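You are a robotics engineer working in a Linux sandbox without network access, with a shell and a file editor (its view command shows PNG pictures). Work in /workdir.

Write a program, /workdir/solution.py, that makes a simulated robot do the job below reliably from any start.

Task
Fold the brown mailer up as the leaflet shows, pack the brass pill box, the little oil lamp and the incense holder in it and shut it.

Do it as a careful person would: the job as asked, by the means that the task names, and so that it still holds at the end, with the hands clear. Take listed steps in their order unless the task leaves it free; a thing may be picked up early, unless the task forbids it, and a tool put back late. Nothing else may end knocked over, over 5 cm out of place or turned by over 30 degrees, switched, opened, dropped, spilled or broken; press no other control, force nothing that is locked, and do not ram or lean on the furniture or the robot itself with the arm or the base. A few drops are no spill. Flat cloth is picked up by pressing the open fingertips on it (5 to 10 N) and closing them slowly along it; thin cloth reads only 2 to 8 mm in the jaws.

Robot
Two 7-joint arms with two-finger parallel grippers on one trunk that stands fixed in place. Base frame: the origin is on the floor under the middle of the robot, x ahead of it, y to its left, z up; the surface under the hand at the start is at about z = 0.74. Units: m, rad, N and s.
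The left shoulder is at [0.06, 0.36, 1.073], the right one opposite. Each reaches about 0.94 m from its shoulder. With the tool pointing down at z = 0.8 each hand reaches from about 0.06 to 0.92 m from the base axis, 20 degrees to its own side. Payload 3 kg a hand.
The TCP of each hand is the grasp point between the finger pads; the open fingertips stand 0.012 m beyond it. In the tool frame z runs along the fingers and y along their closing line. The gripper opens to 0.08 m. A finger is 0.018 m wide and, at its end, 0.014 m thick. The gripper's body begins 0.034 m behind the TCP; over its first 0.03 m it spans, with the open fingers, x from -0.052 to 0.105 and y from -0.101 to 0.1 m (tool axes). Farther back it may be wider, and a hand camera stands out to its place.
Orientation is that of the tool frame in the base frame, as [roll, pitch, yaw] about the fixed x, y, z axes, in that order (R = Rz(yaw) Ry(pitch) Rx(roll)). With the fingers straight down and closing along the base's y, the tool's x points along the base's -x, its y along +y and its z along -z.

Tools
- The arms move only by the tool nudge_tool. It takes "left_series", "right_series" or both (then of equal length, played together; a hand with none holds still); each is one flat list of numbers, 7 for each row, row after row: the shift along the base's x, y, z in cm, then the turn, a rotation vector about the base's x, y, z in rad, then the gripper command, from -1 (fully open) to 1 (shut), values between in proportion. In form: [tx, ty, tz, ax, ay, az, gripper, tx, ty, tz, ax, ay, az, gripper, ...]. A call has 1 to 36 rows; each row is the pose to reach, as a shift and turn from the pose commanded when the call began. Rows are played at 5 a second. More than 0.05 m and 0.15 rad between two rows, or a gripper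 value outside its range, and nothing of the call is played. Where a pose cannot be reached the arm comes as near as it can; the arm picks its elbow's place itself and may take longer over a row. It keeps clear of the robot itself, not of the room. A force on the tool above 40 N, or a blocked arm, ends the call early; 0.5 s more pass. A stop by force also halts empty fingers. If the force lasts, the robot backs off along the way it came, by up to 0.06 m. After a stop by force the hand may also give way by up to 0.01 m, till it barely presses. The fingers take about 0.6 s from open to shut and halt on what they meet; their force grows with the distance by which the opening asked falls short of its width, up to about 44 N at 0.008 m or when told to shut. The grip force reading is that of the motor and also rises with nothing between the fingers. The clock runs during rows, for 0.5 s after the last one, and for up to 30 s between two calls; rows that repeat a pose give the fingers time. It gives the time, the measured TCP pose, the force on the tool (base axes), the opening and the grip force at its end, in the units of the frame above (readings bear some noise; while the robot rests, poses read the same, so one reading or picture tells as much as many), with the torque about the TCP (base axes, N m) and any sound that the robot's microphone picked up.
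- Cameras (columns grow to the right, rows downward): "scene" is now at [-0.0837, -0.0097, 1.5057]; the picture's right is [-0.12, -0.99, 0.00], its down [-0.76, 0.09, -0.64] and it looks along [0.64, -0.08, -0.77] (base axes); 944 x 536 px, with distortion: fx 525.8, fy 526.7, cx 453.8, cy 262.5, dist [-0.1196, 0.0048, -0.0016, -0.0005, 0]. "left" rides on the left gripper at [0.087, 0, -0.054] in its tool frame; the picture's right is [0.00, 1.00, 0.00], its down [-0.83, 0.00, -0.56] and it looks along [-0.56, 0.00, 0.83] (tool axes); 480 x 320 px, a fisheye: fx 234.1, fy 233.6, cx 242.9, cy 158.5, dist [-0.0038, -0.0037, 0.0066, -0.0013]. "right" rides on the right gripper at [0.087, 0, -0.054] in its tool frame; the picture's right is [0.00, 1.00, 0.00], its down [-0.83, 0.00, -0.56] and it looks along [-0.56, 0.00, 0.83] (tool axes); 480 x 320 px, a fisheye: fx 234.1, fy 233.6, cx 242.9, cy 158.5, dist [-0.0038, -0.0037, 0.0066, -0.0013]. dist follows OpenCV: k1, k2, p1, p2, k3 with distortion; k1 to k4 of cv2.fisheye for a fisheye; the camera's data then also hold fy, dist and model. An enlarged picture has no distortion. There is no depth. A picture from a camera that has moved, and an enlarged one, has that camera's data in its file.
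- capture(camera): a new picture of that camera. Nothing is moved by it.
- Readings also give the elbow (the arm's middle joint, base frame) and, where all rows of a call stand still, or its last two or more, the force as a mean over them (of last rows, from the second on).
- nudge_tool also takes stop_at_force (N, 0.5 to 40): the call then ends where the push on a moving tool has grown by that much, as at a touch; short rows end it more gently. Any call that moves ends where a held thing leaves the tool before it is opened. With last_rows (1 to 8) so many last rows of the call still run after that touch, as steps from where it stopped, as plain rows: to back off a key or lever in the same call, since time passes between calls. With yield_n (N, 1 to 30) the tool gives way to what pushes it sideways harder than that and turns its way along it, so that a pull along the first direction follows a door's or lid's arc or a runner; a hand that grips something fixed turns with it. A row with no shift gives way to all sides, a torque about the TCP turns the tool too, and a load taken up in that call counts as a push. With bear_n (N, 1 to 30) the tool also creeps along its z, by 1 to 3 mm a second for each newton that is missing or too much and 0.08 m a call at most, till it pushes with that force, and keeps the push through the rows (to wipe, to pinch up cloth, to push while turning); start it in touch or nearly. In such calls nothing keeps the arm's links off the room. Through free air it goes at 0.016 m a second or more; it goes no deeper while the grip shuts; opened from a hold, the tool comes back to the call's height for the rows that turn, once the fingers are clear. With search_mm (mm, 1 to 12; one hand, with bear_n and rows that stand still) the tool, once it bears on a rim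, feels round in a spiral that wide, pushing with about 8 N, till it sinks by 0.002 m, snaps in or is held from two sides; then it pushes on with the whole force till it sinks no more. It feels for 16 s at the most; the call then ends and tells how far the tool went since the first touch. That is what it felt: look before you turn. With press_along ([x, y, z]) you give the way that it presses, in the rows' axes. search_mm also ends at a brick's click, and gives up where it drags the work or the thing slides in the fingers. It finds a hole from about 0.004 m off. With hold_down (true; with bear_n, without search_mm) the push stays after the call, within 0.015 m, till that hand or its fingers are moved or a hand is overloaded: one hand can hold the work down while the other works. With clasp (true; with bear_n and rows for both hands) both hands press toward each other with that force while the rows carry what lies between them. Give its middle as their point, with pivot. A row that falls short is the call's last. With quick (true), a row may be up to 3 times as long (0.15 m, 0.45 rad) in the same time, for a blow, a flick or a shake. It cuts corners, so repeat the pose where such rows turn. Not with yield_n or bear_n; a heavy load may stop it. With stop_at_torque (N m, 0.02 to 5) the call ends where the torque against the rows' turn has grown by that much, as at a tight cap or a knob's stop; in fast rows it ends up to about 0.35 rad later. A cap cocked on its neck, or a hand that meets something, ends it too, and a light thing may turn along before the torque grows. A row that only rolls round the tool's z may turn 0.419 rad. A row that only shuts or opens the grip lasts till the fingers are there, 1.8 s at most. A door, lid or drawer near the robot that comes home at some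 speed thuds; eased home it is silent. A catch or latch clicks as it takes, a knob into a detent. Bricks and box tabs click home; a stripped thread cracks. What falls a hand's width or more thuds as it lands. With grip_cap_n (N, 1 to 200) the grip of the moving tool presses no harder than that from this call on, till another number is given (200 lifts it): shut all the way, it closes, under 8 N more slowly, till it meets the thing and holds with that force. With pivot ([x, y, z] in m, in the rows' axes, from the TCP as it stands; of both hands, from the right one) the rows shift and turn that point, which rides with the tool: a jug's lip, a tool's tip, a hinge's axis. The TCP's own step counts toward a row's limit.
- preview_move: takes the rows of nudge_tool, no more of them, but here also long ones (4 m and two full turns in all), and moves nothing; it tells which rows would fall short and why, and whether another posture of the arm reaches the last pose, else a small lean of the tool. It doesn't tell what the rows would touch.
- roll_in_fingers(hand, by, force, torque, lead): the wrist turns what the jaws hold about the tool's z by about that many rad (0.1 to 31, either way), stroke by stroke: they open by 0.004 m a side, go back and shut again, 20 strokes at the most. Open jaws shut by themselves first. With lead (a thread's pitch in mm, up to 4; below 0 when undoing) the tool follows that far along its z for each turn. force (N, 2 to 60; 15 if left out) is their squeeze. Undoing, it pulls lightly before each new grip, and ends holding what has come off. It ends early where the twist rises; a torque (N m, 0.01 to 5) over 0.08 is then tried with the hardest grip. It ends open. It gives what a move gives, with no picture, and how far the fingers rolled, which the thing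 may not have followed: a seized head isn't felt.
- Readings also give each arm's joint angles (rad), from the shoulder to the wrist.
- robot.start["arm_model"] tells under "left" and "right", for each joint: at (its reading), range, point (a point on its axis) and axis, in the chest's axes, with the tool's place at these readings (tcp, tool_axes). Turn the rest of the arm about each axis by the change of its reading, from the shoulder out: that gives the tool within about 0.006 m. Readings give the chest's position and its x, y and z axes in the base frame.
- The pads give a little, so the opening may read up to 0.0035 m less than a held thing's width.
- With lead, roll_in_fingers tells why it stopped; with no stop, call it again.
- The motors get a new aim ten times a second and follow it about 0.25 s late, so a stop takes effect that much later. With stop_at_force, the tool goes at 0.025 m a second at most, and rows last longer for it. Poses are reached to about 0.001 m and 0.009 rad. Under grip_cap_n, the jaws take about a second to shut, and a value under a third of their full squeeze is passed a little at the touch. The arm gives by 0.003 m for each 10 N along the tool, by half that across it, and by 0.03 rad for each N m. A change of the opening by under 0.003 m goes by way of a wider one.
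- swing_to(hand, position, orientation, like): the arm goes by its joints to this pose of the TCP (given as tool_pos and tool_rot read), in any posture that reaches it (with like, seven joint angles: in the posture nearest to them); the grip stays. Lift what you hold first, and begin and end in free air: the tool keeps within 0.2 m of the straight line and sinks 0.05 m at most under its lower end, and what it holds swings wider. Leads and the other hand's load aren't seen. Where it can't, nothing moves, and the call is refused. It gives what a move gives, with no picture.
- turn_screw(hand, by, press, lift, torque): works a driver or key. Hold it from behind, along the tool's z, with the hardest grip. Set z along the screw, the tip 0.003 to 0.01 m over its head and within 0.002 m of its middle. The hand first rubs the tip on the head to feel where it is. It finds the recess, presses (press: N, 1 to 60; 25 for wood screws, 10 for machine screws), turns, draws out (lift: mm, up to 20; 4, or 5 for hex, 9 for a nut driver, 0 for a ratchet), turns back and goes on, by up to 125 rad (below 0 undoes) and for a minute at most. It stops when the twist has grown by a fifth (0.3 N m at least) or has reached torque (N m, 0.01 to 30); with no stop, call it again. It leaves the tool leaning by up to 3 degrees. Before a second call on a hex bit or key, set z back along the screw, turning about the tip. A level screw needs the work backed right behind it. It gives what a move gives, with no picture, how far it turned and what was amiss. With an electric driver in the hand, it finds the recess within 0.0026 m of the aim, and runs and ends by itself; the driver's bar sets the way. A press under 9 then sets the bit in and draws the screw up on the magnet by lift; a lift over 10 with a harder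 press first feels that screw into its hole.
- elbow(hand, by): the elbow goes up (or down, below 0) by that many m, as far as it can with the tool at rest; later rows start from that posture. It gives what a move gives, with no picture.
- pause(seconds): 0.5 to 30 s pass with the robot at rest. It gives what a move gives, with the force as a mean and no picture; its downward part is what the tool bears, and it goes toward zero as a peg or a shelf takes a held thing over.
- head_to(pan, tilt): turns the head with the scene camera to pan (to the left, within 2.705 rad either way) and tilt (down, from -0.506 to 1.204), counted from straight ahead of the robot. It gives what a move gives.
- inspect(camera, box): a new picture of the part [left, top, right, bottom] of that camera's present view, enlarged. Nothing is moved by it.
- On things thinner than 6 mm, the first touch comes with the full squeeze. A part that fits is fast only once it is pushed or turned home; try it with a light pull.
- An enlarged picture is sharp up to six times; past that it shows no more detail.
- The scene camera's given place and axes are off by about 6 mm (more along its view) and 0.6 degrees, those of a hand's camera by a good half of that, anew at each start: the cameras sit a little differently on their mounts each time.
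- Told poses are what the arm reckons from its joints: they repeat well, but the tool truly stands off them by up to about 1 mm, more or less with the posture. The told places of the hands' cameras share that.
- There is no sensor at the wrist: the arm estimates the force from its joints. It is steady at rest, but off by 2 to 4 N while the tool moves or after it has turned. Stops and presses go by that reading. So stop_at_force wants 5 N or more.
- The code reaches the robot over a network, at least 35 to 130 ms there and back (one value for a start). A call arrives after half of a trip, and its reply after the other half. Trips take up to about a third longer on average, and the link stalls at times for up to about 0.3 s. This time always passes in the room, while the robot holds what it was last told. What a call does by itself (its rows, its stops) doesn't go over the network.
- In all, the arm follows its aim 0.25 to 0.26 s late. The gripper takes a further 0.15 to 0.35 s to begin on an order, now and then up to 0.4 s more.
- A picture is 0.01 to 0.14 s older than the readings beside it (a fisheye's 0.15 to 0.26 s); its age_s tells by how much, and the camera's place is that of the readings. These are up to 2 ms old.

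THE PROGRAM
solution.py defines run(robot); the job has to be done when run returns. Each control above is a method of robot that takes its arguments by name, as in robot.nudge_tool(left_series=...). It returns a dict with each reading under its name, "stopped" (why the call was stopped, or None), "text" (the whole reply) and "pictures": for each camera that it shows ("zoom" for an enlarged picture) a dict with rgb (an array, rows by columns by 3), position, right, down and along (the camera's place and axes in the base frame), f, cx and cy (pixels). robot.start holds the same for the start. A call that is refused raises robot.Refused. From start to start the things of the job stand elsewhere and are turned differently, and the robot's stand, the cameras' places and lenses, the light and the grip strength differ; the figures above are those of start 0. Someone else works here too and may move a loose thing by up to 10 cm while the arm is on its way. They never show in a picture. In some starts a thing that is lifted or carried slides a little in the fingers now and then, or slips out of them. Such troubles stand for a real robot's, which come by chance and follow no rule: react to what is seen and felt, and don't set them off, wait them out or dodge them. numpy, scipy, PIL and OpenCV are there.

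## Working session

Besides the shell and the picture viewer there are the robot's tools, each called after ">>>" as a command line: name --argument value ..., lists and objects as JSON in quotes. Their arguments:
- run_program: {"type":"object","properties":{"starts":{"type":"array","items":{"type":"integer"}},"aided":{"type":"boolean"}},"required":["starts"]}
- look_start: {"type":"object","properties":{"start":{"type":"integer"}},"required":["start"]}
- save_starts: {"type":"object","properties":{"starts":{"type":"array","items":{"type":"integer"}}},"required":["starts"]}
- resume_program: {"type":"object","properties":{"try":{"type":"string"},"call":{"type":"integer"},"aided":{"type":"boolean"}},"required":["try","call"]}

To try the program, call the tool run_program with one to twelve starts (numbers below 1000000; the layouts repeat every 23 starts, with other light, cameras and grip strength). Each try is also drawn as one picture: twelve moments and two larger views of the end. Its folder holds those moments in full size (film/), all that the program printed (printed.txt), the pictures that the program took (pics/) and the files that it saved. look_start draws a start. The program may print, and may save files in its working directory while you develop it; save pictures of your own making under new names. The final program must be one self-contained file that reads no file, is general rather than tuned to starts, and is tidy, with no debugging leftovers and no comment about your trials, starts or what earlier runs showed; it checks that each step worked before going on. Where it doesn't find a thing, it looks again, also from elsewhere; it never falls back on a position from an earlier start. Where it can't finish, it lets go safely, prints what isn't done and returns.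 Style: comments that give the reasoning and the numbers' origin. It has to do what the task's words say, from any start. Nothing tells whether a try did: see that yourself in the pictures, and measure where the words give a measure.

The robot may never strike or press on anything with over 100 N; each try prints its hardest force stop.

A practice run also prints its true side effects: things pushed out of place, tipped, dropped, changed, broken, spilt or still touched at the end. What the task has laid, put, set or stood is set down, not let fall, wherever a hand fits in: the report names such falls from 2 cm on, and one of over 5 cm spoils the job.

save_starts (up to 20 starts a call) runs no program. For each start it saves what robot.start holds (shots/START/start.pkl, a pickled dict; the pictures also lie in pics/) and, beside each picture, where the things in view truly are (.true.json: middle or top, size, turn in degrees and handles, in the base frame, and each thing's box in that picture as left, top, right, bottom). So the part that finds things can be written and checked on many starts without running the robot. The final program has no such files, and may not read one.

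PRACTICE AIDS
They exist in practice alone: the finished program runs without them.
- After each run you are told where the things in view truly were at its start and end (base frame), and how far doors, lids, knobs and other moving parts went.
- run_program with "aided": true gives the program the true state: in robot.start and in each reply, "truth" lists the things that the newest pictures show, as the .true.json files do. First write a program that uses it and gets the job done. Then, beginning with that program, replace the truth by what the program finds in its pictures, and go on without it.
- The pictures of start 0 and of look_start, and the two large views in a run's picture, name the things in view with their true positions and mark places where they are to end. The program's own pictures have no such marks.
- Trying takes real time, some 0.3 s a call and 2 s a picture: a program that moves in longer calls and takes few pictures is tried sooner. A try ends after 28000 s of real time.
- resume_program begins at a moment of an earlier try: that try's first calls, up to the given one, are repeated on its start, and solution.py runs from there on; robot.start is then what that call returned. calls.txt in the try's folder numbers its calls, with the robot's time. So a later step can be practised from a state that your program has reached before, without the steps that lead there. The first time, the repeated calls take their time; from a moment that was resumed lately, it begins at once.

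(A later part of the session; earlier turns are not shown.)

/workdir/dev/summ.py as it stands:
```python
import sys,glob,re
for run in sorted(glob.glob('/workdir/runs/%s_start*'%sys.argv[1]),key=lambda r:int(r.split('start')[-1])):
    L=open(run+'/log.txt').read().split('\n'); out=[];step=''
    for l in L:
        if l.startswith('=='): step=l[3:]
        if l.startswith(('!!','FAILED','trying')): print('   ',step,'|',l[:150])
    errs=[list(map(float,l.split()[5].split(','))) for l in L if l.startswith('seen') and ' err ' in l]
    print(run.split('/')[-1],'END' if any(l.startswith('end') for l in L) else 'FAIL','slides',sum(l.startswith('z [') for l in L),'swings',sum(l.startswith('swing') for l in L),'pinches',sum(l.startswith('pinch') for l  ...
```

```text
truly, parts that move: brown mailer right inner wall turns from 90 (shut) to 0 (open) degrees: 0 at the start, 0 to 108.3 on the way, 91.4 at the end; brown mailer left back ear turns from 90 (shut) to 0 (open) degrees: 0 at the start, -1.8 to 129.1 on the way, 89.5 at the end; brown mailer left inner wall turns from 90 (shut) to 0 (open) degrees: 0 at the start, 0 to 106.3 on the way, 90.4 at the end; brown mailer right wall top turns from 90 (shut) to 0 (open) degrees: 0 at the start, 0 to 99 on the way, 88 at the end; brown mailer left wall top turns from 90 (shut) to 0 (open) degrees: 0 at the start, -0.6 to 99.1 on the way, 89 at the end; brown mailer left outer wall turns from 90 (shut) to 0 (open) degrees: -0 at the start, -0 to 90.4 on the way, 89.6 at the end; brown mailer right outer wall turns from 90 (shut) to 0 (open) degrees: -0 at the start, -0 to 90.4 on the way, 89.6 at the end; brown mailer right front ear turns from 90 (shut) to 0 (open) degrees: -0 at the start, -27.9 to 140.7 on the way,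 89.5 at the end
done

start 14: the program ran to its end; ended at 797 s after 296 calls; force stops 0; side effects: none; picture: runs/056_start14/film.png
truly, at the start (base frame, m): brown mailer middle [0.55, -0.095, 0.741], turned -91.0 degrees; brass pill box middle [0.497, 0.211, 0.751], turned 107.0 degrees; brown mailer inside top [0.554, -0.095, 0.743], turned -91.0 degrees; little oil lamp middle [0.605, -0.428, 0.75], turned -88.0 degrees; incense holder middle [0.764, -0.279, 0.751], turned 145.0 degrees; brown mailer right inner wall middle [0.546, -0.294, 0.741], turned to 0.0 degrees (shut 90.0, open 0.0); brown mailer left front ear middle [0.465, 0.027, 0.741], turned to -0.0 degrees (shut 90.0, open 0.0); brown mailer right wall top middle [0.547, -0.259, 0.741], turned to 0.0 degrees (shut 90.0, open 0.0); brown mailer front wall middle [0.462, -0.093, 0.741], turned to -0.0 degrees (shut 90.0, open 0.0); brown mailer left outer wall middle [0.552, 0.035, 0.741], turned to -0.0 degrees (shut 90.0, open 0.0); brown mailer left wall top middle [0.553, 0.07, 0.741], turned to 0.0 degrees (shut 90.0, open 0.0); brown mailer left inner wall middle [0.553, 0.105, 0.741], turned to 0.0 degrees (shut 90.0, open 0.0); brown mailer right outer wall middle [0.547, -0.224, 0.741], turned to -0.0 degrees (shut 90.0, open 0.0); brown mailer right front ear middle [0.461, -0.213, 0.741], turned to -0.0 degrees (shut 90.0, open 0.0); brown mailer right back ear middle [0.634, -0.216, 0.741], turned to 0.0 degrees (shut 90.0, open 0.0); brown mailer left back ear middle [0.638, 0.024, 0.741], turned to 0.0 degrees (shut 90.0, open 0.0)
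truly, at the end (base frame, m): brown mailer left wall top middle [0.533, 0.095, 0.805], turned to 88.7 degrees (shut 90.0, open 0.0); brown mailer left lid wing middle [0.533, 0.086, 0.779], turned to 91.7 degrees (shut 90.0, open 0.0); brown mailer left outer wall middle [0.533, 0.099, 0.773], turned to 89.6 degrees (shut 90.0, open 0.0); brown mailer left inner wall middle [0.533, 0.091, 0.774], turned to 90.7 degrees (shut 90.0, open 0.0); brown mailer lid middle [0.524, 0.0, 0.802], turned to 91.4 degrees (shut 90.0, open 0.0); brown mailer back wall middle [0.579, -0.005, 0.773], turned to 91.0 degrees (shut 90.0, open 0.0); brown mailer front wall middle [0.467, 0.006, 0.773], turned to 89.2 degrees (shut 90.0, open 0.0); brown mailer right wall top middle [0.514, -0.094, 0.805], turned to 81.3 degrees (shut 90.0, open 0.0); brown mailer right inner wall middle [0.514, -0.09, 0.775], turned to 98.0 degrees (shut 90.0, open 0.0); brown mailer right outer wall middle [0.513, -0.097, 0.773], turned to 89.6 degrees (shut 90.0, open 0.0)
truly, parts that move: brown mailer right inner wall turns from 90 (shut) to 0 (open) degrees: 0 at the start, 0 to 111.4 on the way, 98 at the end; brown mailer left front ear turns from 90 (shut) to 0 (open) degrees: -0 at the start, -21.6 to 137.5 on the way, 89.5 at the end; brown mailer right wall top turns from 90 (shut) to 0 (open) degrees: 0 at the start, 0 to 98.9 on the way, 81.3 at the end; brown mailer front wall turns from 90 (shut) to 0 (open) degrees: -0 at the start, -0 to 144.2 on the way, 89.2 at the end; brown mailer left outer wall turns from 90 (shut) to 0 (open) degrees: -0 at the start, -0 to 90.4 on the way, 89.6 at the end; brown mailer left wall top turns from 90 (shut) to 0 (open) degrees: 0 at the start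, -0.5 to 99 on the way, 88.7 at the end; brown mailer left inner wall turns from 90 (shut) to 0 (open) degrees: 0 at the start, 0 to 112.3 on the way, 90.7 at the end; brown mailer right outer wall turns from 90 (shut) to 0 (open) degrees: -0 at the start, -0 to 90.4 on the way, 89.6 at the end
done

start 15: the program ran to its end; ended at 788 s after 282 calls; force stops 0; side effects: none; picture: runs/056_start15/film.png
truly, at the start (base frame, m): brown mailer middle [0.488, 0.048, 0.741], turned -82.0 degrees; brass pill box middle [0.493, 0.496, 0.751], turned 161.0 degrees; brown mailer inside top [0.492, 0.048, 0.743], turned -82.0 degrees; little oil lamp middle [0.666, -0.26, 0.75], turned -53.0 degrees; incense holder middle [0.575, -0.29, 0.751], turned -3.0 degrees; brown mailer left inner wall middle [0.461, 0.245, 0.741], turned to 0.0 degrees (shut 90.0, open 0.0); brown mailer right inner wall middle [0.516, -0.149, 0.741], turned to 0.0 degrees (shut 90.0, open 0.0); brown mailer left back ear middle [0.557, 0.179, 0.741], turned to 0.0 degrees (shut 90.0, open 0.0); brown mailer left wall top middle [0.465, 0.211, 0.741], turned to 0.0 degrees (shut 90.0, open 0.0); brown mailer right wall top middle [0.511, -0.115, 0.741], turned to 0.0 degrees (shut 90.0, open 0.0); brown mailer left lid wing middle [0.646, 0.181, 0.741], turned to 0.0 degrees (shut 90.0, open 0.0); brown mailer right back ear middle [0.591, -0.059, 0.741], turned to 0.0 degrees (shut 90.0, open 0.0); brown mailer right outer wall middle [0.506, -0.081, 0.741], turned to -0.0 degrees (shut 90.0, open 0.0); brown mailer left outer wall middle [0.47, 0.177, 0.741], turned to -0.0 degrees (shut 90.0, open 0.0); brown mailer right lid wing middle [0.677, -0.037, 0.741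], turned to 0.0 degrees (shut 90.0, open 0.0); brown mailer right front ear middle [0.419, -0.083, 0.741], turned to -0.0 degrees (shut 90.0, open 0.0)
truly, at the end (base frame, m): brown mailer left wall top middle [0.484, 0.098, 0.805], turned to 89.2 degrees (shut 90.0, open 0.0); brown mailer left lid wing middle [0.485, 0.088, 0.779], turned to 94.0 degrees (shut 90.0, open 0.0); brown mailer left outer wall middle [0.484, 0.102, 0.773], turned to 89.6 degrees (shut 90.0, open 0.0); brown mailer left inner wall middle [0.484, 0.094, 0.774], turned to 90.2 degrees (shut 90.0, open 0.0); brown mailer lid middle [0.486, 0.003, 0.802], turned to 91.2 degrees (shut 90.0, open 0.0); brown mailer back wall middle [0.541, 0.004, 0.773], turned to 91.2 degrees (shut 90.0, open 0.0); brown mailer tuck flap middle [0.431, 0.002, 0.772], turned to 88.4 degrees (shut 90.0, open 0.0); brown mailer front wall middle [0.428, 0.002, 0.773], turned to 89.2 degrees (shut 90.0, open 0.0); lantern column middle [0.612, -0.73, 0.8], turned -90.0 degrees; brown mailer right wall top middle [0.487, -0.092, 0.805], turned to 88.1 degrees (shut 90.0, open 0.0); brown mailer right inner wall middle [0.486, -0.088, 0.774], turned to 91.3 degrees (shut 90.0, open 0.0); brown mailer right outer wall middle [0.487, -0.095, 0.773], turned to 89.6 degrees (shut 90.0, open 0.0); lantern column middle [0.612, -0.78, 0.8], turned -90.0 degrees; lantern column middle [0.612, -0.83, 0.8], turned -90.0 degrees; pierced brass panel middle [0.748, -0.753, 0.799], turned -30.0 degrees; lantern column middle [0.612, -0.88, 0.8], turned -90.0 degrees
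truly, parts that move: brown mailer left inner wall turns from 90 (shut) to 0 (open) degrees: 0 at the start, 0 to 110.6 on the way, 90.2 at the end; brown mailer right inner wall turns from 90 (shut) to 0 (open) degrees: 0 at the start, 0 to 108.3 on the way, 91.3 at the end; brown mailer left back ear turns from 90 (shut) to 0 (open) degrees: 0 at the start, -2.2 to 128.6 on the way, 89.5 at the end; brown mailer left wall top turns from 90 (shut) to 0 (open) degrees: 0 at the start, -0.6 to 99.3 on the way, 89.2 at the end; brown mailer right wall top turns from 90 (shut) to 0 (open) degrees: 0 at the start, 0 to 99.3 on the way, 88.1 at the end; brown mailer left lid wing turns from 90 (shut) to 0 (open) degrees: 0 at the start, 0 to 159.2 on the way, 94 at the end; brown mailer right back ear turns from 90 (shut) to 0 (open) degrees: 0 at the start, -2.2 to 129.1 on the way, 89.5 at the end; brown mailer right outer wall turns from 90 (shut) to 0 (open) degrees: -0 at the start, -0 to 90.4 on the way, 89.6 at the end
done

start 16: the program ran to its end; ended at 622 s after 243 calls; force stops 0; side effects: none; picture: runs/056_start16/film.png
truly, at the start (base frame, m): brown mailer middle [0.555, -0.063, 0.741], turned -87.0 degrees; brass pill box middle [0.644, 0.236, 0.751], turned -134.0 degrees; brown mailer inside top [0.559, -0.063, 0.743], turned -87.0 degrees; little oil lamp middle [0.58, -0.348, 0.75], turned -93.0 degrees; incense holder middle [0.726, -0.265, 0.751], turned 34.0 degrees; brown mailer left inner wall middle [0.546, 0.136, 0.741], turned to 0.0 degrees (shut 90.0, open 0.0); brown mailer left wall top middle [0.548, 0.102, 0.741], turned to 0.0 degrees (shut 90.0, open 0.0); brown mailer left outer wall middle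 [0.549, 0.067, 0.741], turned to -0.0 degrees (shut 90.0, open 0.0); brown mailer left front ear middle [0.463, 0.053, 0.741], turned to -0.0 degrees (shut 90.0, open 0.0); brown mailer left back ear middle [0.636, 0.061, 0.741], turned to 0.0 degrees (shut 90.0, open 0.0); brown mailer left lid wing middle [0.725, 0.055, 0.741], turned to 0.0 degrees (shut 90.0, open 0.0); brown mailer right inner wall middle [0.565, -0.262, 0.741], turned to 0.0 degrees (shut 90.0, open 0.0); brown mailer front wall middle [0.468, -0.067, 0.741], turned to -0.0 degrees (shut 90.0, open 0.0); brown mailer back wall middle [0.644, -0.059, 0.741], turned to -0.0 degrees (shut 90.0, open 0.0); brown mailer right wall top middle [0.563, -0.228, 0.741], turned to 0.0 degrees (shut 90.0, open 0.0); brown mailer right outer wall middle [0.562, -0.193, 0.741], turned to -0.0 degrees (shut 90.0, open 0.0)
truly, at the end (base frame, m): brown mailer middle [0.537, 0.003, 0.741], turned -91.0 degrees; brass pill box middle [0.549, 0.04, 0.754], turned -134.0 degrees; brown mailer inside top [0.541, 0.003, 0.743], turned -91.0 degrees; little oil lamp middle [0.565, -0.354, 0.75], turned -61.0 degrees; incense holder middle [0.517, 0.004, 0.754], turned 33.0 degrees; lantern column middle [0.662, -0.78, 0.8], turned -90.0 degrees; lantern column middle [0.662, -0.83, 0.8], turned -90.0 degrees; brown mailer left lid wing middle [0.592, 0.113, 0.86], turned to 1.2 degrees (shut 90.0, open 0.0)
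truly, parts that move: brown mailer left inner wall turns from 90 (shut) to 0 (open) degrees: 0 at the start, 0 to 111.9 on the way, 90.5 at the end; brown mailer left wall top turns from 90 (shut) to 0 (open) degrees: 0 at the start, -0.5 to 99.1 on the way, 88.8 at the end; brown mailer left outer wall turns from 90 (shut) to 0 (open) degrees: -0 at the start, -0 to 90.4 on the way, 89.6 at the end; brown mailer left front ear turns from 90 (shut) to 0 (open) degrees: -0 at the start, -26.1 to 137.8 on the way, 89.5 at the end; brown mailer left back ear turns from 90 (shut) to 0 (open) degrees: 0 at the start, -1.9 to 127.6 on the way, 89.5 at the end; brown mailer left lid wing turns from 90 (shut) to 0 (open) degrees: 0 at the start, 0 to 1.4 on the way, 1.2 at the end; brown mailer right inner wall turns from 90 (shut) to 0 (open) degrees: 0 at the start, 0 to 110.7 on the way, 93.5 at the end; brown mailer front wall turns from 90 (shut) to 0 (open) degrees: -0 at the start, -0 to 145.8 on the way, 89.9 at the end
FAILED packing not all things are found and packed

start 19: the program ran to its end; ended at 800 s after 288 calls; force stops 1, the hardest at 42 N; side effects: none; picture: runs/056_start19/film.png
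truly, at the start (base frame, m): brown mailer middle [0.536, -0.188, 0.741], turned -66.0 degrees; brass pill box middle [0.619, 0.092, 0.751], turned -67.0 degrees; brown mailer inside top [0.539, -0.186, 0.743], turned -66.0 degrees; little oil lamp middle [0.728, -0.354, 0.75], turned -27.0 degrees; incense holder middle [0.639, -0.489, 0.751], turned 135.0 degrees; brown mailer left inner wall middle [0.455, -0.006, 0.741], turned to 0.0 degrees (shut 90.0, open 0.0); brown mailer left wall top middle [0.469, -0.037, 0.741], turned to 0.0 degrees (shut 90.0, open 0.0); brown mailer right front ear middle [0.505, -0.333, 0.741], turned to -0.0 degrees (shut 90.0, open 0.0); brown mailer left outer wall middle [0.483, -0.069, 0.741], turned to -0.0 degrees (shut 90.0, open 0.0); brown mailer left front ear middle [0.408, -0.113, 0.741], turned to -0.0 degrees (shut 90.0, open 0.0); brown mailer right inner wall middle [0.617, -0.37, 0.741], turned to 0.0 degrees (shut 90.0, open 0.0); brown mailer right wall top middle [0.603, -0.338, 0.741], turned to 0.0 degrees (shut 90.0, open 0.0); brown mailer left back ear middle [0.566, -0.043, 0.741], turned to 0.0 degrees (shut 90.0, open 0.0); brown mailer right outer wall middle [0.589, -0.307, 0.741], turned to -0.0 degrees (shut 90.0, open 0.0); brown mailer front wall middle [0.455, -0.223, 0.741], turned to 0.0 degrees (shut 90.0, open 0.0); brown mailer left lid wing middle [0.65, -0.016, 0.741], turned to 0.0 degrees (shut 90.0, open 0.0)
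truly, at the end (base frame, m): brown mailer left wall top middle [0.478, 0.098, 0.805], turned to 82.1 degrees (shut 90.0, open 0.0); brown mailer left lid wing middle [0.479, 0.09, 0.779], turned to 90.1 degrees (shut 90.0, open 0.0); brown mailer left outer wall middle [0.478, 0.102, 0.773], turned to 89.6 degrees (shut 90.0, open 0.0); brown mailer left inner wall middle [0.478, 0.095, 0.774], turned to 97.2 degrees (shut 90.0, open 0.0); brown mailer lid middle [0.476, 0.003, 0.802], turned to 91.2 degrees (shut 90.0, open 0.0); brown mailer back wall middle [0.532, 0.002, 0.773], turned to 91.2 degrees (shut 90.0, open 0.0); brown mailer front wall middle [0.419, 0.004, 0.773], turned to 88.4 degrees (shut 90.0, open 0.0); brown mailer right wall top middle [0.474, -0.092, 0.805], turned to 88.6 degrees (shut 90.0, open 0.0); brown mailer right inner wall middle [0.474, -0.088, 0.774], turned to 90.7 degrees (shut 90.0, open 0.0); brown mailer right outer wall middle [0.474, -0.095, 0.773], turned to 89.6 degrees (shut 90.0, open 0.0)
truly, parts that move: brown mailer left inner wall turns from 90 (shut) to 0 (open) degrees: 0 at the start, 0 to 119.3 on the way, 97.2 at the end; brown mailer left wall top turns from 90 (shut) to 0 (open) degrees: 0 at the start, -0.5 to 99.1 on the way, 82.1 at the end; brown mailer right front ear turns from 90 (shut) to 0 (open) degrees: -0 at the start, -27.9 to 138.1 on the way, 89.5 at the end; brown mailer left outer wall turns from 90 (shut) to 0 (open) degrees: -0 at the start, -0 to 90.4 on the way, 89.6 at the end; brown mailer left front ear turns from 90 (shut) to 0 (open) degrees: -0 at the start, -27.9 to 138.2 on the way, 89.5 at the end; brown mailer right inner wall turns from 90 (shut) to 0 (open) degrees: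 0 at the start, 0 to 112.3 on the way, 90.7 at the end; brown mailer right wall top turns from 90 (shut) to 0 (open) degrees: 0 at the start, 0 to 99.1 on the way, 88.6 at the end; brown mailer left back ear turns from 90 (shut) to 0 (open) degrees: 0 at the start, -1.4 to 128.1 on the way, 89.5 at the end
done

start 20: the program ran to its end; ended at 703 s after 242 calls; force stops 0; side effects: none; picture: runs/056_start20/film.png
truly, at the start (base frame, m): brown mailer middle [0.559, 0.008, 0.741], turned -77.0 degrees; brass pill box middle [0.749, 0.36, 0.751], turned 48.0 degrees; brown mailer inside top [0.563, 0.009, 0.743], turned -77.0 degrees; little oil lamp middle [0.762, -0.427, 0.75], turned -169.0 degrees; incense holder middle [0.637, -0.321, 0.751], turned 106.0 degrees; brown mailer left outer wall middle [0.53, 0.134, 0.741], turned to -0.0 degrees (shut 90.0, open 0.0); brown mailer left wall top middle [0.522, 0.168, 0.741], turned to 0.0 degrees (shut 90.0, open 0.0); brown mailer left back ear middle [0.616, 0.144, 0.741], turned to 0.0 degrees (shut 90.0, open 0.0); brown mailer left inner wall middle [0.514, 0.202, 0.741], turned to 0.0 degrees (shut 90.0, open 0.0); brown mailer left front ear middle [0.447, 0.105, 0.741], turned to -0.0 degrees (shut 90.0, open 0.0); brown mailer back wall middle [0.645, 0.027, 0.741], turned to -0.0 degrees (shut 90.0, open 0.0); brown mailer right inner wall middle [0.603, -0.187, 0.741], turned to 0.0 degrees (shut 90.0, open 0.0); brown mailer front wall middle [0.473, -0.012, 0.741], turned to 0.0 degrees (shut 90.0, open 0.0); brown mailer left lid wing middle [0.704, 0.154, 0.741], turned to 0.0 degrees (shut 90.0, open 0.0); brown mailer right wall top middle [0.595, -0.153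, 0.741], turned to 0.0 degrees (shut 90.0, open 0.0); brown mailer right front ear middle [0.501, -0.129, 0.741], turned to -0.0 degrees (shut 90.0, open 0.0)
truly, at the end (base frame, m): brown mailer left wall top middle [0.536, 0.099, 0.805], turned to 88.2 degrees (shut 90.0, open 0.0); brown mailer left lid wing middle [0.537, 0.091, 0.779], turned to 90.6 degrees (shut 90.0, open 0.0); brown mailer left outer wall middle [0.536, 0.103, 0.773], turned to 89.6 degrees (shut 90.0, open 0.0); brown mailer left inner wall middle [0.536, 0.095, 0.774], turned to 91.1 degrees (shut 90.0, open 0.0); brown mailer lid middle [0.534, 0.004, 0.802], turned to 91.2 degrees (shut 90.0, open 0.0); brown mailer back wall middle [0.59, 0.003, 0.773], turned to 91.2 degrees (shut 90.0, open 0.0); brown mailer front wall middle [0.477, 0.005, 0.773], turned to 89.1 degrees (shut 90.0, open 0.0); brown mailer right wall top middle [0.532, -0.091, 0.805], turned to 83.6 degrees (shut 90.0, open 0.0); brown mailer right inner wall middle [0.532, -0.087, 0.774], turned to 95.8 degrees (shut 90.0, open 0.0); brown mailer right outer wall middle [0.532, -0.094, 0.773], turned to 89.6 degrees (shut 90.0, open 0.0); lantern column middle [0.662, -0.83, 0.8], turned -90.0 degrees
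truly, parts that move: brown mailer left outer wall turns from 90 (shut) to 0 (open) degrees: -0 at the start, -0 to 90.4 on the way, 89.6 at the end; brown mailer left wall top turns from 90 (shut) to 0 (open) degrees: 0 at the start, -0.5 to 99.3 on the way, 88.2 at the end; brown mailer left back ear turns from 90 (shut) to 0 (open) degrees: 0 at the start, -1.6 to 127.6 on the way, 89.5 at the end; brown mailer left inner wall turns from 90 (shut) to 0 (open) degrees: 0 at the start, 0 to 119.2 on the way, 91.1 at the end; brown mailer left front ear turns from 90 (shut) to 0 (open) degrees: -0 at the start, -25.2 to 138.4 on the way, 89.5 at the end; brown mailer back wall turns from 90 (shut) to 0 (open) degrees: -0 at the start, -0 to 94.4 on the way, 91.2 at the end; brown mailer right inner wall turns from 90 (shut) to 0 (open) degrees: 0 at the start, 0 to 111.9 on the way, 95.8 at the end; brown mailer front wall turns from 90 (shut) to 0 (open) degrees: 0 at the start, 0 to 145.5 on the way, 89.1 at the end
done

start 22: the program ran to its end; ended at 863 s after 344 calls; force stops 0; side effects: none; picture: runs/056_start22/film.png
truly, at the start (base frame, m): brown mailer middle [0.506, -0.051, 0.741], turned -71.0 degrees; brass pill box middle [0.602, 0.265, 0.751], turned -156.0 degrees; brown mailer inside top [0.51, -0.05, 0.743], turned -71.0 degrees; little oil lamp middle [0.572, -0.336, 0.75], turned -5.0 degrees; incense holder middle [0.611, -0.415, 0.751], turned 171.0 degrees; brown mailer left lid wing middle [0.634, 0.111, 0.741], turned to 0.0 degrees (shut 90.0, open 0.0); brown mailer tuck flap middle [0.749, 0.034, 0.741], turned to -0.0 degrees (shut 90.0, open 0.0); brown mailer lid middle [0.671, 0.007, 0.741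], turned to -0.0 degrees (shut 90.0, open 0.0); brown mailer right front ear middle [0.465, -0.193, 0.741], turned to -0.0 degrees (shut 90.0, open 0.0); brown mailer right inner wall middle [0.573, -0.239, 0.741], turned to 0.0 degrees (shut 90.0, open 0.0); brown mailer left back ear middle [0.548, 0.091, 0.741], turned to 0.0 degrees (shut 90.0, open 0.0); brown mailer right wall top middle [0.561, -0.207, 0.741], turned to 0.0 degrees (shut 90.0, open 0.0); leaflet middle [0.942, 0.039, 0.873], turned -81.0 degrees; brown mailer back wall middle [0.589, -0.022, 0.741], turned to -0.0 degrees (shut 90.0, open 0.0); brown mailer right outer wall middle [0.55, -0.174, 0.741], turned to -0.0 degrees (shut 90.0, open 0.0); brown mailer right lid wing middle [0.708, -0.097, 0.741], turned to 0.0 degrees (shut 90.0, open 0.0)
truly, at the end (base frame, m): brown mailer left wall top middle [0.497, 0.093, 0.805], turned to 86.4 degrees (shut 90.0, open 0.0); brown mailer left lid wing middle [0.498, 0.084, 0.779], turned to 91.4 degrees (shut 90.0, open 0.0); brown mailer left outer wall middle [0.497, 0.096, 0.773], turned to 89.6 degrees (shut 90.0, open 0.0); brown mailer left inner wall middle [0.497, 0.089, 0.774], turned to 92.9 degrees (shut 90.0, open 0.0); brown mailer lid middle [0.493, -0.002, 0.802], turned to 91.3 degrees (shut 90.0, open 0.0); brown mailer back wall middle [0.548, -0.005, 0.773], turned to 91.1 degrees (shut 90.0, open 0.0); brown mailer front wall middle [0.436, 0.001, 0.773], turned to 89.2 degrees (shut 90.0, open 0.0); brown mailer right wall top middle [0.488, -0.097, 0.805], turned to 83.3 degrees (shut 90.0, open 0.0); brown mailer right inner wall middle [0.488, -0.093, 0.774], turned to 96.0 degrees (shut 90.0, open 0.0); brown mailer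 right outer wall middle [0.488, -0.101, 0.773], turned to 89.6 degrees (shut 90.0, open 0.0); lantern column middle [0.612, -0.88, 0.8], turned -90.0 degrees
truly, parts that move: brown mailer left lid wing turns from 90 (shut) to 0 (open) degrees: 0 at the start, 0 to 154.6 on the way, 91.4 at the end; brown mailer tuck flap turns from 90 (shut) to 0 (open) degrees: -0 at the start, -0 to 121.6 on the way, 88.3 at the end; brown mailer lid turns from 90 (shut) to 0 (open) degrees: -0 at the start, -1.7 to 91.3 on the way, 91.3 at the end; brown mailer right front ear turns from 90 (shut) to 0 (open) degrees: -0 at the start, -27.9 to 139.9 on the way, 89.5 at the end; brown mailer right inner wall turns from 90 (shut) to 0 (open) degrees: 0 at the start, 0 to 110.8 on the way, 96 at the end; brown mailer left back ear turns from 90 (shut) to 0 (open) degrees: 0 at the start, -1.9 to 126.9 on the way, 89.5 at the end; brown mailer right wall top turns from 90 (shut) to 0 (open) degrees: 0 at the start, 0 to 99.4 on the way, 83.3 at the end; brown mailer back wall turns from 90 (shut) to 0 (open) degrees: -0 at the start, -0 to 95.1 on the way, 91.1 at the end
done
```

```bash
cd /workdir; python dev/summ.py 056 | cut -c1-190; echo; cut -c1-150 runs/056_start1/log.txt | sed 's/np.float64//g; s/ q \[.*//' | sed -n '6,50p'
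```

```text
    lining up the blank #0 | !! #52 nudge_tool stopped in row 9 (left hand): the force on the tool passed its limit at 40 N (the readings are from after the stop); the commanded p
    lining up the blank #0 | trying again: stopped in row 9 (left hand): the force on the tool passed its limit at 40 N (the readings are from after the stop); the commanded pose 
    lining up the blank #0 | !! #63 nudge_tool stopped in row 11 (left hand): the force on the tool passed its limit at 40 N (the readings are from after the stop); the commanded 
    lining up the blank #0 | trying again: stopped in row 11 (left hand): the force on the tool passed its limit at 40 N (the readings are from after the stop); the commanded pose
    lining up the blank #0 | FAILED lining up the blank the blank does not lie at the table's edge #88 ['line_up:774']
056_start1 FAIL slides 5 swings 0 pinches 0 tucks 0 last 0.490,0.000,-0.3 err [[-5.0, -9.0, -0.9]]
    shutting the lid #287 | !! #300 nudge_tool stopped in row 3 (left hand): the held thing left the tool; the commanded pose is now the measured one []
    shutting the lid #287 | !! #303 nudge_tool stopped in row 11 (left hand): the force on the tool passed its limit at 46 N (the readings are from after the stop); the commanded
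    shutting the lid #287 | trying again: stopped in row 11 (left hand): the force on the tool passed its limit at 46 N (the readings are from after the stop); the commanded pose
    shutting the lid #287 | !! #322 nudge_tool stopped in row 3 (left hand): the held thing left the tool; the commanded pose is now the measured one []
056_start2 END slides 2 swings 3 pinches 2 tucks 2 last 0.465,0.003,-1.9 err [[-0.7, 0.6, -0.4]]
    shutting the lid #259 | !! #272 nudge_tool stopped in row 3 (left hand): the held thing left the tool; the commanded pose is now the measured one []
056_start7 END slides 2 swings 2 pinches 2 tucks 1 last 0.441,0.003,-0.1 err [[-0.2, 0.7, -0.1]]
    lining up the blank #0 | !! #9 nudge_tool stopped in row 5 (right hand): the force on the tool changed by as much as was asked; the commanded pose now lies on the row's line, 
    lining up the blank #0 | trying again: stopped in row 5 (right hand): the force on the tool changed by as much as was asked; the commanded pose now lies on the row's line, as 
056_start9 END slides 2 swings 2 pinches 2 tucks 1 last 0.531,-0.002,-1.1 err [[-0.0, -1.9, 0.4]]
    lining up the blank #0 | FAILED lining up the blank a thing is still in the way #144 ['line_up:759', 'make_room:670']
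056_start12 FAIL slides 0 swings 1 pinches 0 tucks 0 last 0.571,-0.134,-8.2 err [[1.3, -19.4, -0.2]]
056_start13 END slides 1 swings 3 pinches 2 tucks 1 last 0.483,0.006,0.9 err [[-0.3, 1.4, -0.7]]
056_start14 END slides 3 swings 4 pinches 2 tucks 1 last 0.524,0.000,-5.8 err [[-0.6, 0.8, -0.4]]
056_start15 END slides 2 swings 4 pinches 2 tucks 1 last 0.485,0.003,0.8 err [[-0.8, 0.2, -0.3]]
    packing #205 | FAILED packing not all things are found and packed #243 []
056_start16 FAIL slides 1 swings 3 pinches 2 tucks 0 last 0.536,0.004,-0.6 err [[-0.5, 0.3, 0.1]]
    the left wall #146 | !! #172 nudge_tool stopped in row 14 (left hand): the force on the tool passed its limit at 42 N (the readings are from after the stop); the commanded
    packing #179 | !! #204 nudge_tool stopped in row 9 (right hand): the held thing left the tool; the commanded pose is now the measured one []
    packing #179 | trying again: stopped in row 9 (right hand): the held thing left the tool; the commanded pose is now the measured one
056_start19 END slides 2 swings 3 pinches 2 tucks 1 last 0.475,0.004,-1.1 err [[-1.4, 1.4, -0.6]]
056_start20 END slides 1 swings 2 pinches 2 tucks 1 last 0.535,0.005,-1.1 err [[-0.9, 1.1, -0.3]]
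056_start22 END slides 1 swings 2 pinches 2 tucks 1 last 0.491,-0.002,-2.5 err [[-1.6, 0.0, -0.5]]

seen 0.508,-0.119,-12.7 share 0.78 err -8.9,13.7,0.3 #17
seen 0.510,-0.137,-13.3 share 0.36 err -7.3,-4.1,-0.3 #19
z [(2.1), (3.1)] | l F1,0,-2 w0 r F2,2,3 w0 | box 39,-84 y-12  #23
seen 0.492,0.005,-2.7 share 0.05 err -34.5,89.6,9.3 #26
seen 0.518,-0.072,-12.1 share 0.82 err -8.5,13.4,-0.1 #26
seen 0.520,-0.089,-12.8 share 0.39 err -6.5,-4.0,-0.8 #28
z [(1.1), (2.0)] | l F-7,16,2 w0 r F7,-16,1 w0 | box 6,7 y0  #32
seen 0.476,0.015,0.6 share 0.75 err -8.0,12.3,-0.4 #35
seen 0.487,0.000,-0.0 share 9.00 err 3.3,-3.0,-1.0 #36
seen 0.479,-0.002,-0.1 share 0.26 err -5.3,-4.7,-1.1 #38
z [(1.2), (2.3)] | l F-11,15,4 w0 r F6,-15,0 w0 | box 4,6 y0  #42
seen 0.480,-0.001,-2.6 share 0.76 err 3.1,-2.6,-0.6 #45
seen 0.499,0.000,-0.7 share 9.00 err 21.5,-2.0,1.3 #46
seen 0.472,-0.004,-2.7 share 0.26 err -5.1,-5.7,-0.7 #48
!! #52 nudge_tool stopped in row 9 (left hand): the force on the tool passed its limit at 40 N (the readings are from after the stop); the commanded p
trying again: stopped in row 9 (left hand): the force on the tool passed its limit at 40 N (the readings are from after the stop); the commanded pose 
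seen 0.516,-0.009,5.5 share 0.75 err 20.4,-2.1,0.5 #57
seen 0.495,-0.008,4.7 share 0.43 err -1.3,-1.0,-0.3 #59
!! #63 nudge_tool stopped in row 11 (left hand): the force on the tool passed its limit at 40 N (the readings are from after the stop); the commanded 
trying again: stopped in row 11 (left hand): the force on the tool passed its limit at 40 N (the readings are from after the stop); the commanded pose
seen 0.533,0.011,-1.0 share 0.74 err 21.6,-1.6,1.0 #68
seen 0.508,-0.000,-2.1 share 0.23 err -3.1,-13.5,-0.1 #70
z [(2.7), (2.5)] | l F-9,18,6 w0 r F8,-17,0 w0 | box 6,6 y0  fw=2 lfe=24 low=5 #74
seen 0.544,0.009,2.5 share 0.76 err 22.4,0.0,0.5 #77
seen 0.517,0.000,1.1 share 9.00 err -5.0,-9.0,-0.9 #78
seen 0.522,0.008,1.7 share 0.46 err -0.3,-0.8,-0.3 #80
z [(2.5), (2.0)] | l F5,6,0 w0 r F-3,-5,0 w0 | box 0,1 y0  lbe=26 lfe=27 #84
seen 0.484,-0.009,-0.2 share 0.69 err -6.0,-10.2,-0.2 #87
seen 0.490,0.000,-0.3 share 9.00 err -0.3,-1.0,-0.3 #88
FAILED lining up the blank the blank does not lie at the table's edge #88 ['line_up:774']
failed | l F1,1,-1 w80 r F0,1,1 w80 | box 0,1 y0  #88
```

```bash
cd /workdir; f(){ sed 's/np.float64//g; s/ q \[.*//' | cut -c1-140; }; cat runs/056_start12/log.txt | f | head -22; echo; sed -n '/== packing/,$p' runs/056_start16/log.txt | f; echo;  sed -n '/== the flap/,$p' runs/056_start2/log.txt | f; ls runs/056_start16/pics | tail -12 | grep png | tr '\n' ' '
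```

```text
== lining up the blank #0
seen 0.590,-0.009,-8.5 share 0.10 err 20.0,105.9,-0.5 #3
seen 0.571,-0.134,-8.2 share 0.89 err 1.4,-19.4,-0.2 #3
exam pill box True [0.579, 0.217] cam [-1.8, -0.8] err [1.1, -0.1]
gripped pill box | l F-1,0,1 w44 r F2,1,-2 w80 | box -4,19 y0  #10
seen 0.571,-0.134,-8.2 share 0.89 err 1.3,-19.4,-0.2 #17
exam pill box True [0.626, 0.328] cam [-1.6, -0.3] err [0.8, -0.3]
gripped pill box | l F1,0,0 w44 r F1,0,-1 w80 | box -4,19 y0  #24
seen 0.571,-0.134,-8.2 share 0.89 err 1.3,-19.4,-0.2 #31
exam pill box True [0.626, 0.329] cam [-1.7, -0.4] err [0.4, -0.5]
gripped pill box | l F0,1,-1 w43 r F1,-2,0 w80 | box -4,19 y0  #38
seen 0.571,-0.134,-8.2 share 0.89 err 1.4,-19.4,-0.2 #45
exam pill box True [0.626, 0.328] cam [-2.0, -0.7] err [1.2, -0.8]
gripped pill box | l F1,0,0 w44 r F2,2,-1 w80 | box -4,19 y0  #52
seen 0.571,-0.134,-8.3 share 0.90 err 1.5,-19.4,-0.3 #59
exam pill box True [0.626, 0.328] cam [-2.2, -0.7] err [1.4, -0.7]
gripped pill box | l F1,0,0 w43 r F1,-1,-1 w80 | box -4,19 y0  #66
swing left [0.1, -0.3, -0.6, 2.7, -0.2, 0.7, -0.2] 124.7
seen 0.571,-0.134,-8.3 share 0.88 err 1.2,-19.4,-0.3 #74
exam pill box True [0.626, 0.328] cam [-1.4, -0.5] err [0.6, 0.1]
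gripped pill box | l F0,1,0 w43 r F2,0,1 w80 | box -4,19 y0  #81
seen 0.571,-0.134,-8.3 share 0.89 err 1.2,-19.4,-0.3 #88

== packing #205
exam incense holder True [0.724, -0.328] cam [0.2, 2.1] err [-0.4, 0.5]
gripped incense holder | l F2,1,0 w80 r F2,0,2 w39 | box 3,-1 y-1  #212
down | l F2,0,2 w80 r F1,1,-1 w39 | box 3,-1 y-1  #216
seen 0.537,0.004,-0.6 share 0.97 err -0.2,1.1,0.4 lid=2 #221
exam pill box True [0.644, 0.329] cam [-2.5, 1.9] err [0.4, -1.1]
gripped pill box | l F0,-1,1 w43 r F2,0,-1 w80 | box 0,-1 y0  #228
down | l F0,-1,-1 w43 r F1,0,0 w80 | box 0,-1 y0  #232
seen 0.536,0.004,-0.6 share 0.97 err -0.6,1.2,0.4 lid=2 #237
FAILED packing not all things are found and packed #243 []
failed | l F0,-1,0 w80 r F0,-1,-2 w80 | box 1,-1 y0  #243

== the flap #280
f90 | l F1,4,8 w2 r F1,0,0 w80 | box 1,-1 y0  lid=1 rlw=92 tf=90 #284
f rest | l F3,4,3 w16 r F0,0,0 w80 | box 1,-1 y0  tf=52 #285
seen 0.491,0.002,-0.3 share 1.00 err -0.5,0.1,-0.3 flap=55 lid=-1 #287
== shutting the lid #287
backstop | l F1,1,0 w80 r F0,-2,1 w0 | box 1,0 y-1  #288
36/80 | l F-2,0,3 w60 r F0,-1,0 w0 | box 0,-1 y-1  lid=37 tf=77 #293
44/102 | l F-2,-3,2 w44 r F2,-1,0 w0 | box 2,0 y0  lid=45 tf=98 #295
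!! #300 nudge_tool stopped in row 3 (left hand): the held thing left the tool; the commanded pose is now the measured one []
72/113 | l F4,-1,3 w52 r F-1,-1,1 w0 | box -13,0 y0  lid=61 tf=138 #301
let go | l F5,0,3 w80 r F-1,-1,0 w0 | box -14,0 y-1  tf=106 #302
!! #303 nudge_tool stopped in row 11 (left hand): the force on the tool passed its limit at 46 N (the readings are from after the stop); the
trying again: stopped in row 11 (left hand): the force on the tool passed its limit at 46 N (the readings are from after the stop); the comm
seen 0.475,0.002,-1.5 share 0.73 err -0.1,0.4,-0.5 lid=78 #308
from left {'lid': 36} | l F0,1,-2 w80 r F0,0,0 w80 | box 0,0 y0  fw=87 lid=38 tf=73 #310
backstop | l F0,1,-2 w80 r F0,-1,0 w0 | box 0,0 y0  #311
36/80 | l F0,-3,-1 w60 r F0,-1,0 w0 | box 0,0 y0  lid=45 tf=77 #315
44/102 | l F-1,-1,-1 w44 r F1,-1,0 w0 | box 1,0 y0  tf=102 #317
!! #322 nudge_tool stopped in row 3 (left hand): the held thing left the tool; the commanded pose is now the measured one []
72/113 | l F0,-1,3 w55 r F-1,-2,0 w0 | box -8,0 y0  lid=65 tf=126 #323
let go | l F3,0,1 w80 r F-1,-1,1 w0 | box -10,0 y-1  lid=67 tf=102 #324
95 | l F0,1,7 w80 r F-1,-1,1 w0 | box -10,0 y-1  lid=91 tf=88 #325
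up | l F0,-1,-3 w80 r F-2,-1,0 w0 | box -10,0 y-1  lid=88 tf=91 #326
swing left [-0.5, -0.2, 0.0, 2.7, 0.0, 0.7, -0.4] 884.7
seen 0.465,0.003,-1.9 share 1.00 err 0.1,0.1,0.1 lid=91 #330
from left {'lid': 78} | l F1,-1,-2 w80 r F-1,0,0 w80 | box 0,0 y0  #332
end | l F1,-1,-2 w80 r F-1,0,0 w80 | box 0,0 y0  #332
261_scene.png 263_left.png 265_left.png 278_scene.png 280_left.png 283_right.png 
```

```bash
cd /workdir; ls dev; wc -l dev/*.py; cat dev/mk.sh; cat dev/sub.py
```

```text
a_core.py
b_sight.py
c_job.py
c_test.py
clear.py
d_things.py
e1.py
e2.py
e3.py
e4.py
e5.py
e6.py
e6b.py
e7.py
e8.py
e9.py
e_fold.py
f_flow.py
kin.py
lib0.py
lib1.py
mk.sh
mont.py
off.py
old
outl.py
reach.py
sub.py
summ.py
t.py
t10.py
t2.py
t3.py
t4.py
t5.py
t6.py
t7.py
t8.py
t9.py
topview.py
y_dev.py
z_final.py
z_full.py
z_run.py
z_t.py
   160 dev/a_core.py
   235 dev/b_sight.py
   122 dev/c_job.py
   224 dev/c_test.py
    54 dev/clear.py
   194 dev/d_things.py
    15 dev/e1.py
    24 dev/e2.py
    40 dev/e3.py
    38 dev/e4.py
    21 dev/e5.py
    33 dev/e6.py
    33 dev/e6b.py
    17 dev/e7.py
    24 dev/e8.py
    19 dev/e9.py
   369 dev/e_fold.py
    66 dev/f_flow.py
    28 dev/kin.py
    93 dev/lib0.py
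    41 dev/lib1.py
    15 dev/mont.py
    25 dev/off.py
    18 dev/outl.py
    32 dev/reach.py
     4 dev/sub.py
     8 dev/summ.py
    11 dev/t.py
    15 dev/t10.py
     5 dev/t2.py
    12 dev/t3.py
    17 dev/t4.py
    14 dev/t5.py
    11 dev/t6.py
    17 dev/t7.py
     6 dev/t8.py
    10 dev/t9.py
    19 dev/topview.py
    65 dev/y_dev.py
    15 dev/z_final.py
    18 dev/z_full.py
    21 dev/z_run.py
    18 dev/z_t.py
  2226 total
#!/bin/bash
# mk.sh [first step] [call] [last step] [runfile]
cd /workdir/dev; (cat a_core.py b_sight.py c_job.py d_things.py e_fold.py f_flow.py y_dev.py; printf '\n\nFIRST, CALL, LAST = %s, %s, %s\n' ${1:-0} ${2:-0} ${3:-99}; cat ${4:-z_run.py}) > /workdir/solution.py; python -m py_compile /workdir/solution.py
def sub(f,a,b,n=1):
    s=open(f).read(); assert s.count(a)>=1,(f,a); assert n!=1 or s.count(a)==1,(f,a,s.count(a)); open(f,'w').write(s.replace(a,b))
def between(f,a,b,new):
    s=open(f).read(); i=s.index(a); j=s.index(b,i) if b else len(s); open(f,'w').write(s[:i]+new+s[j:])
```

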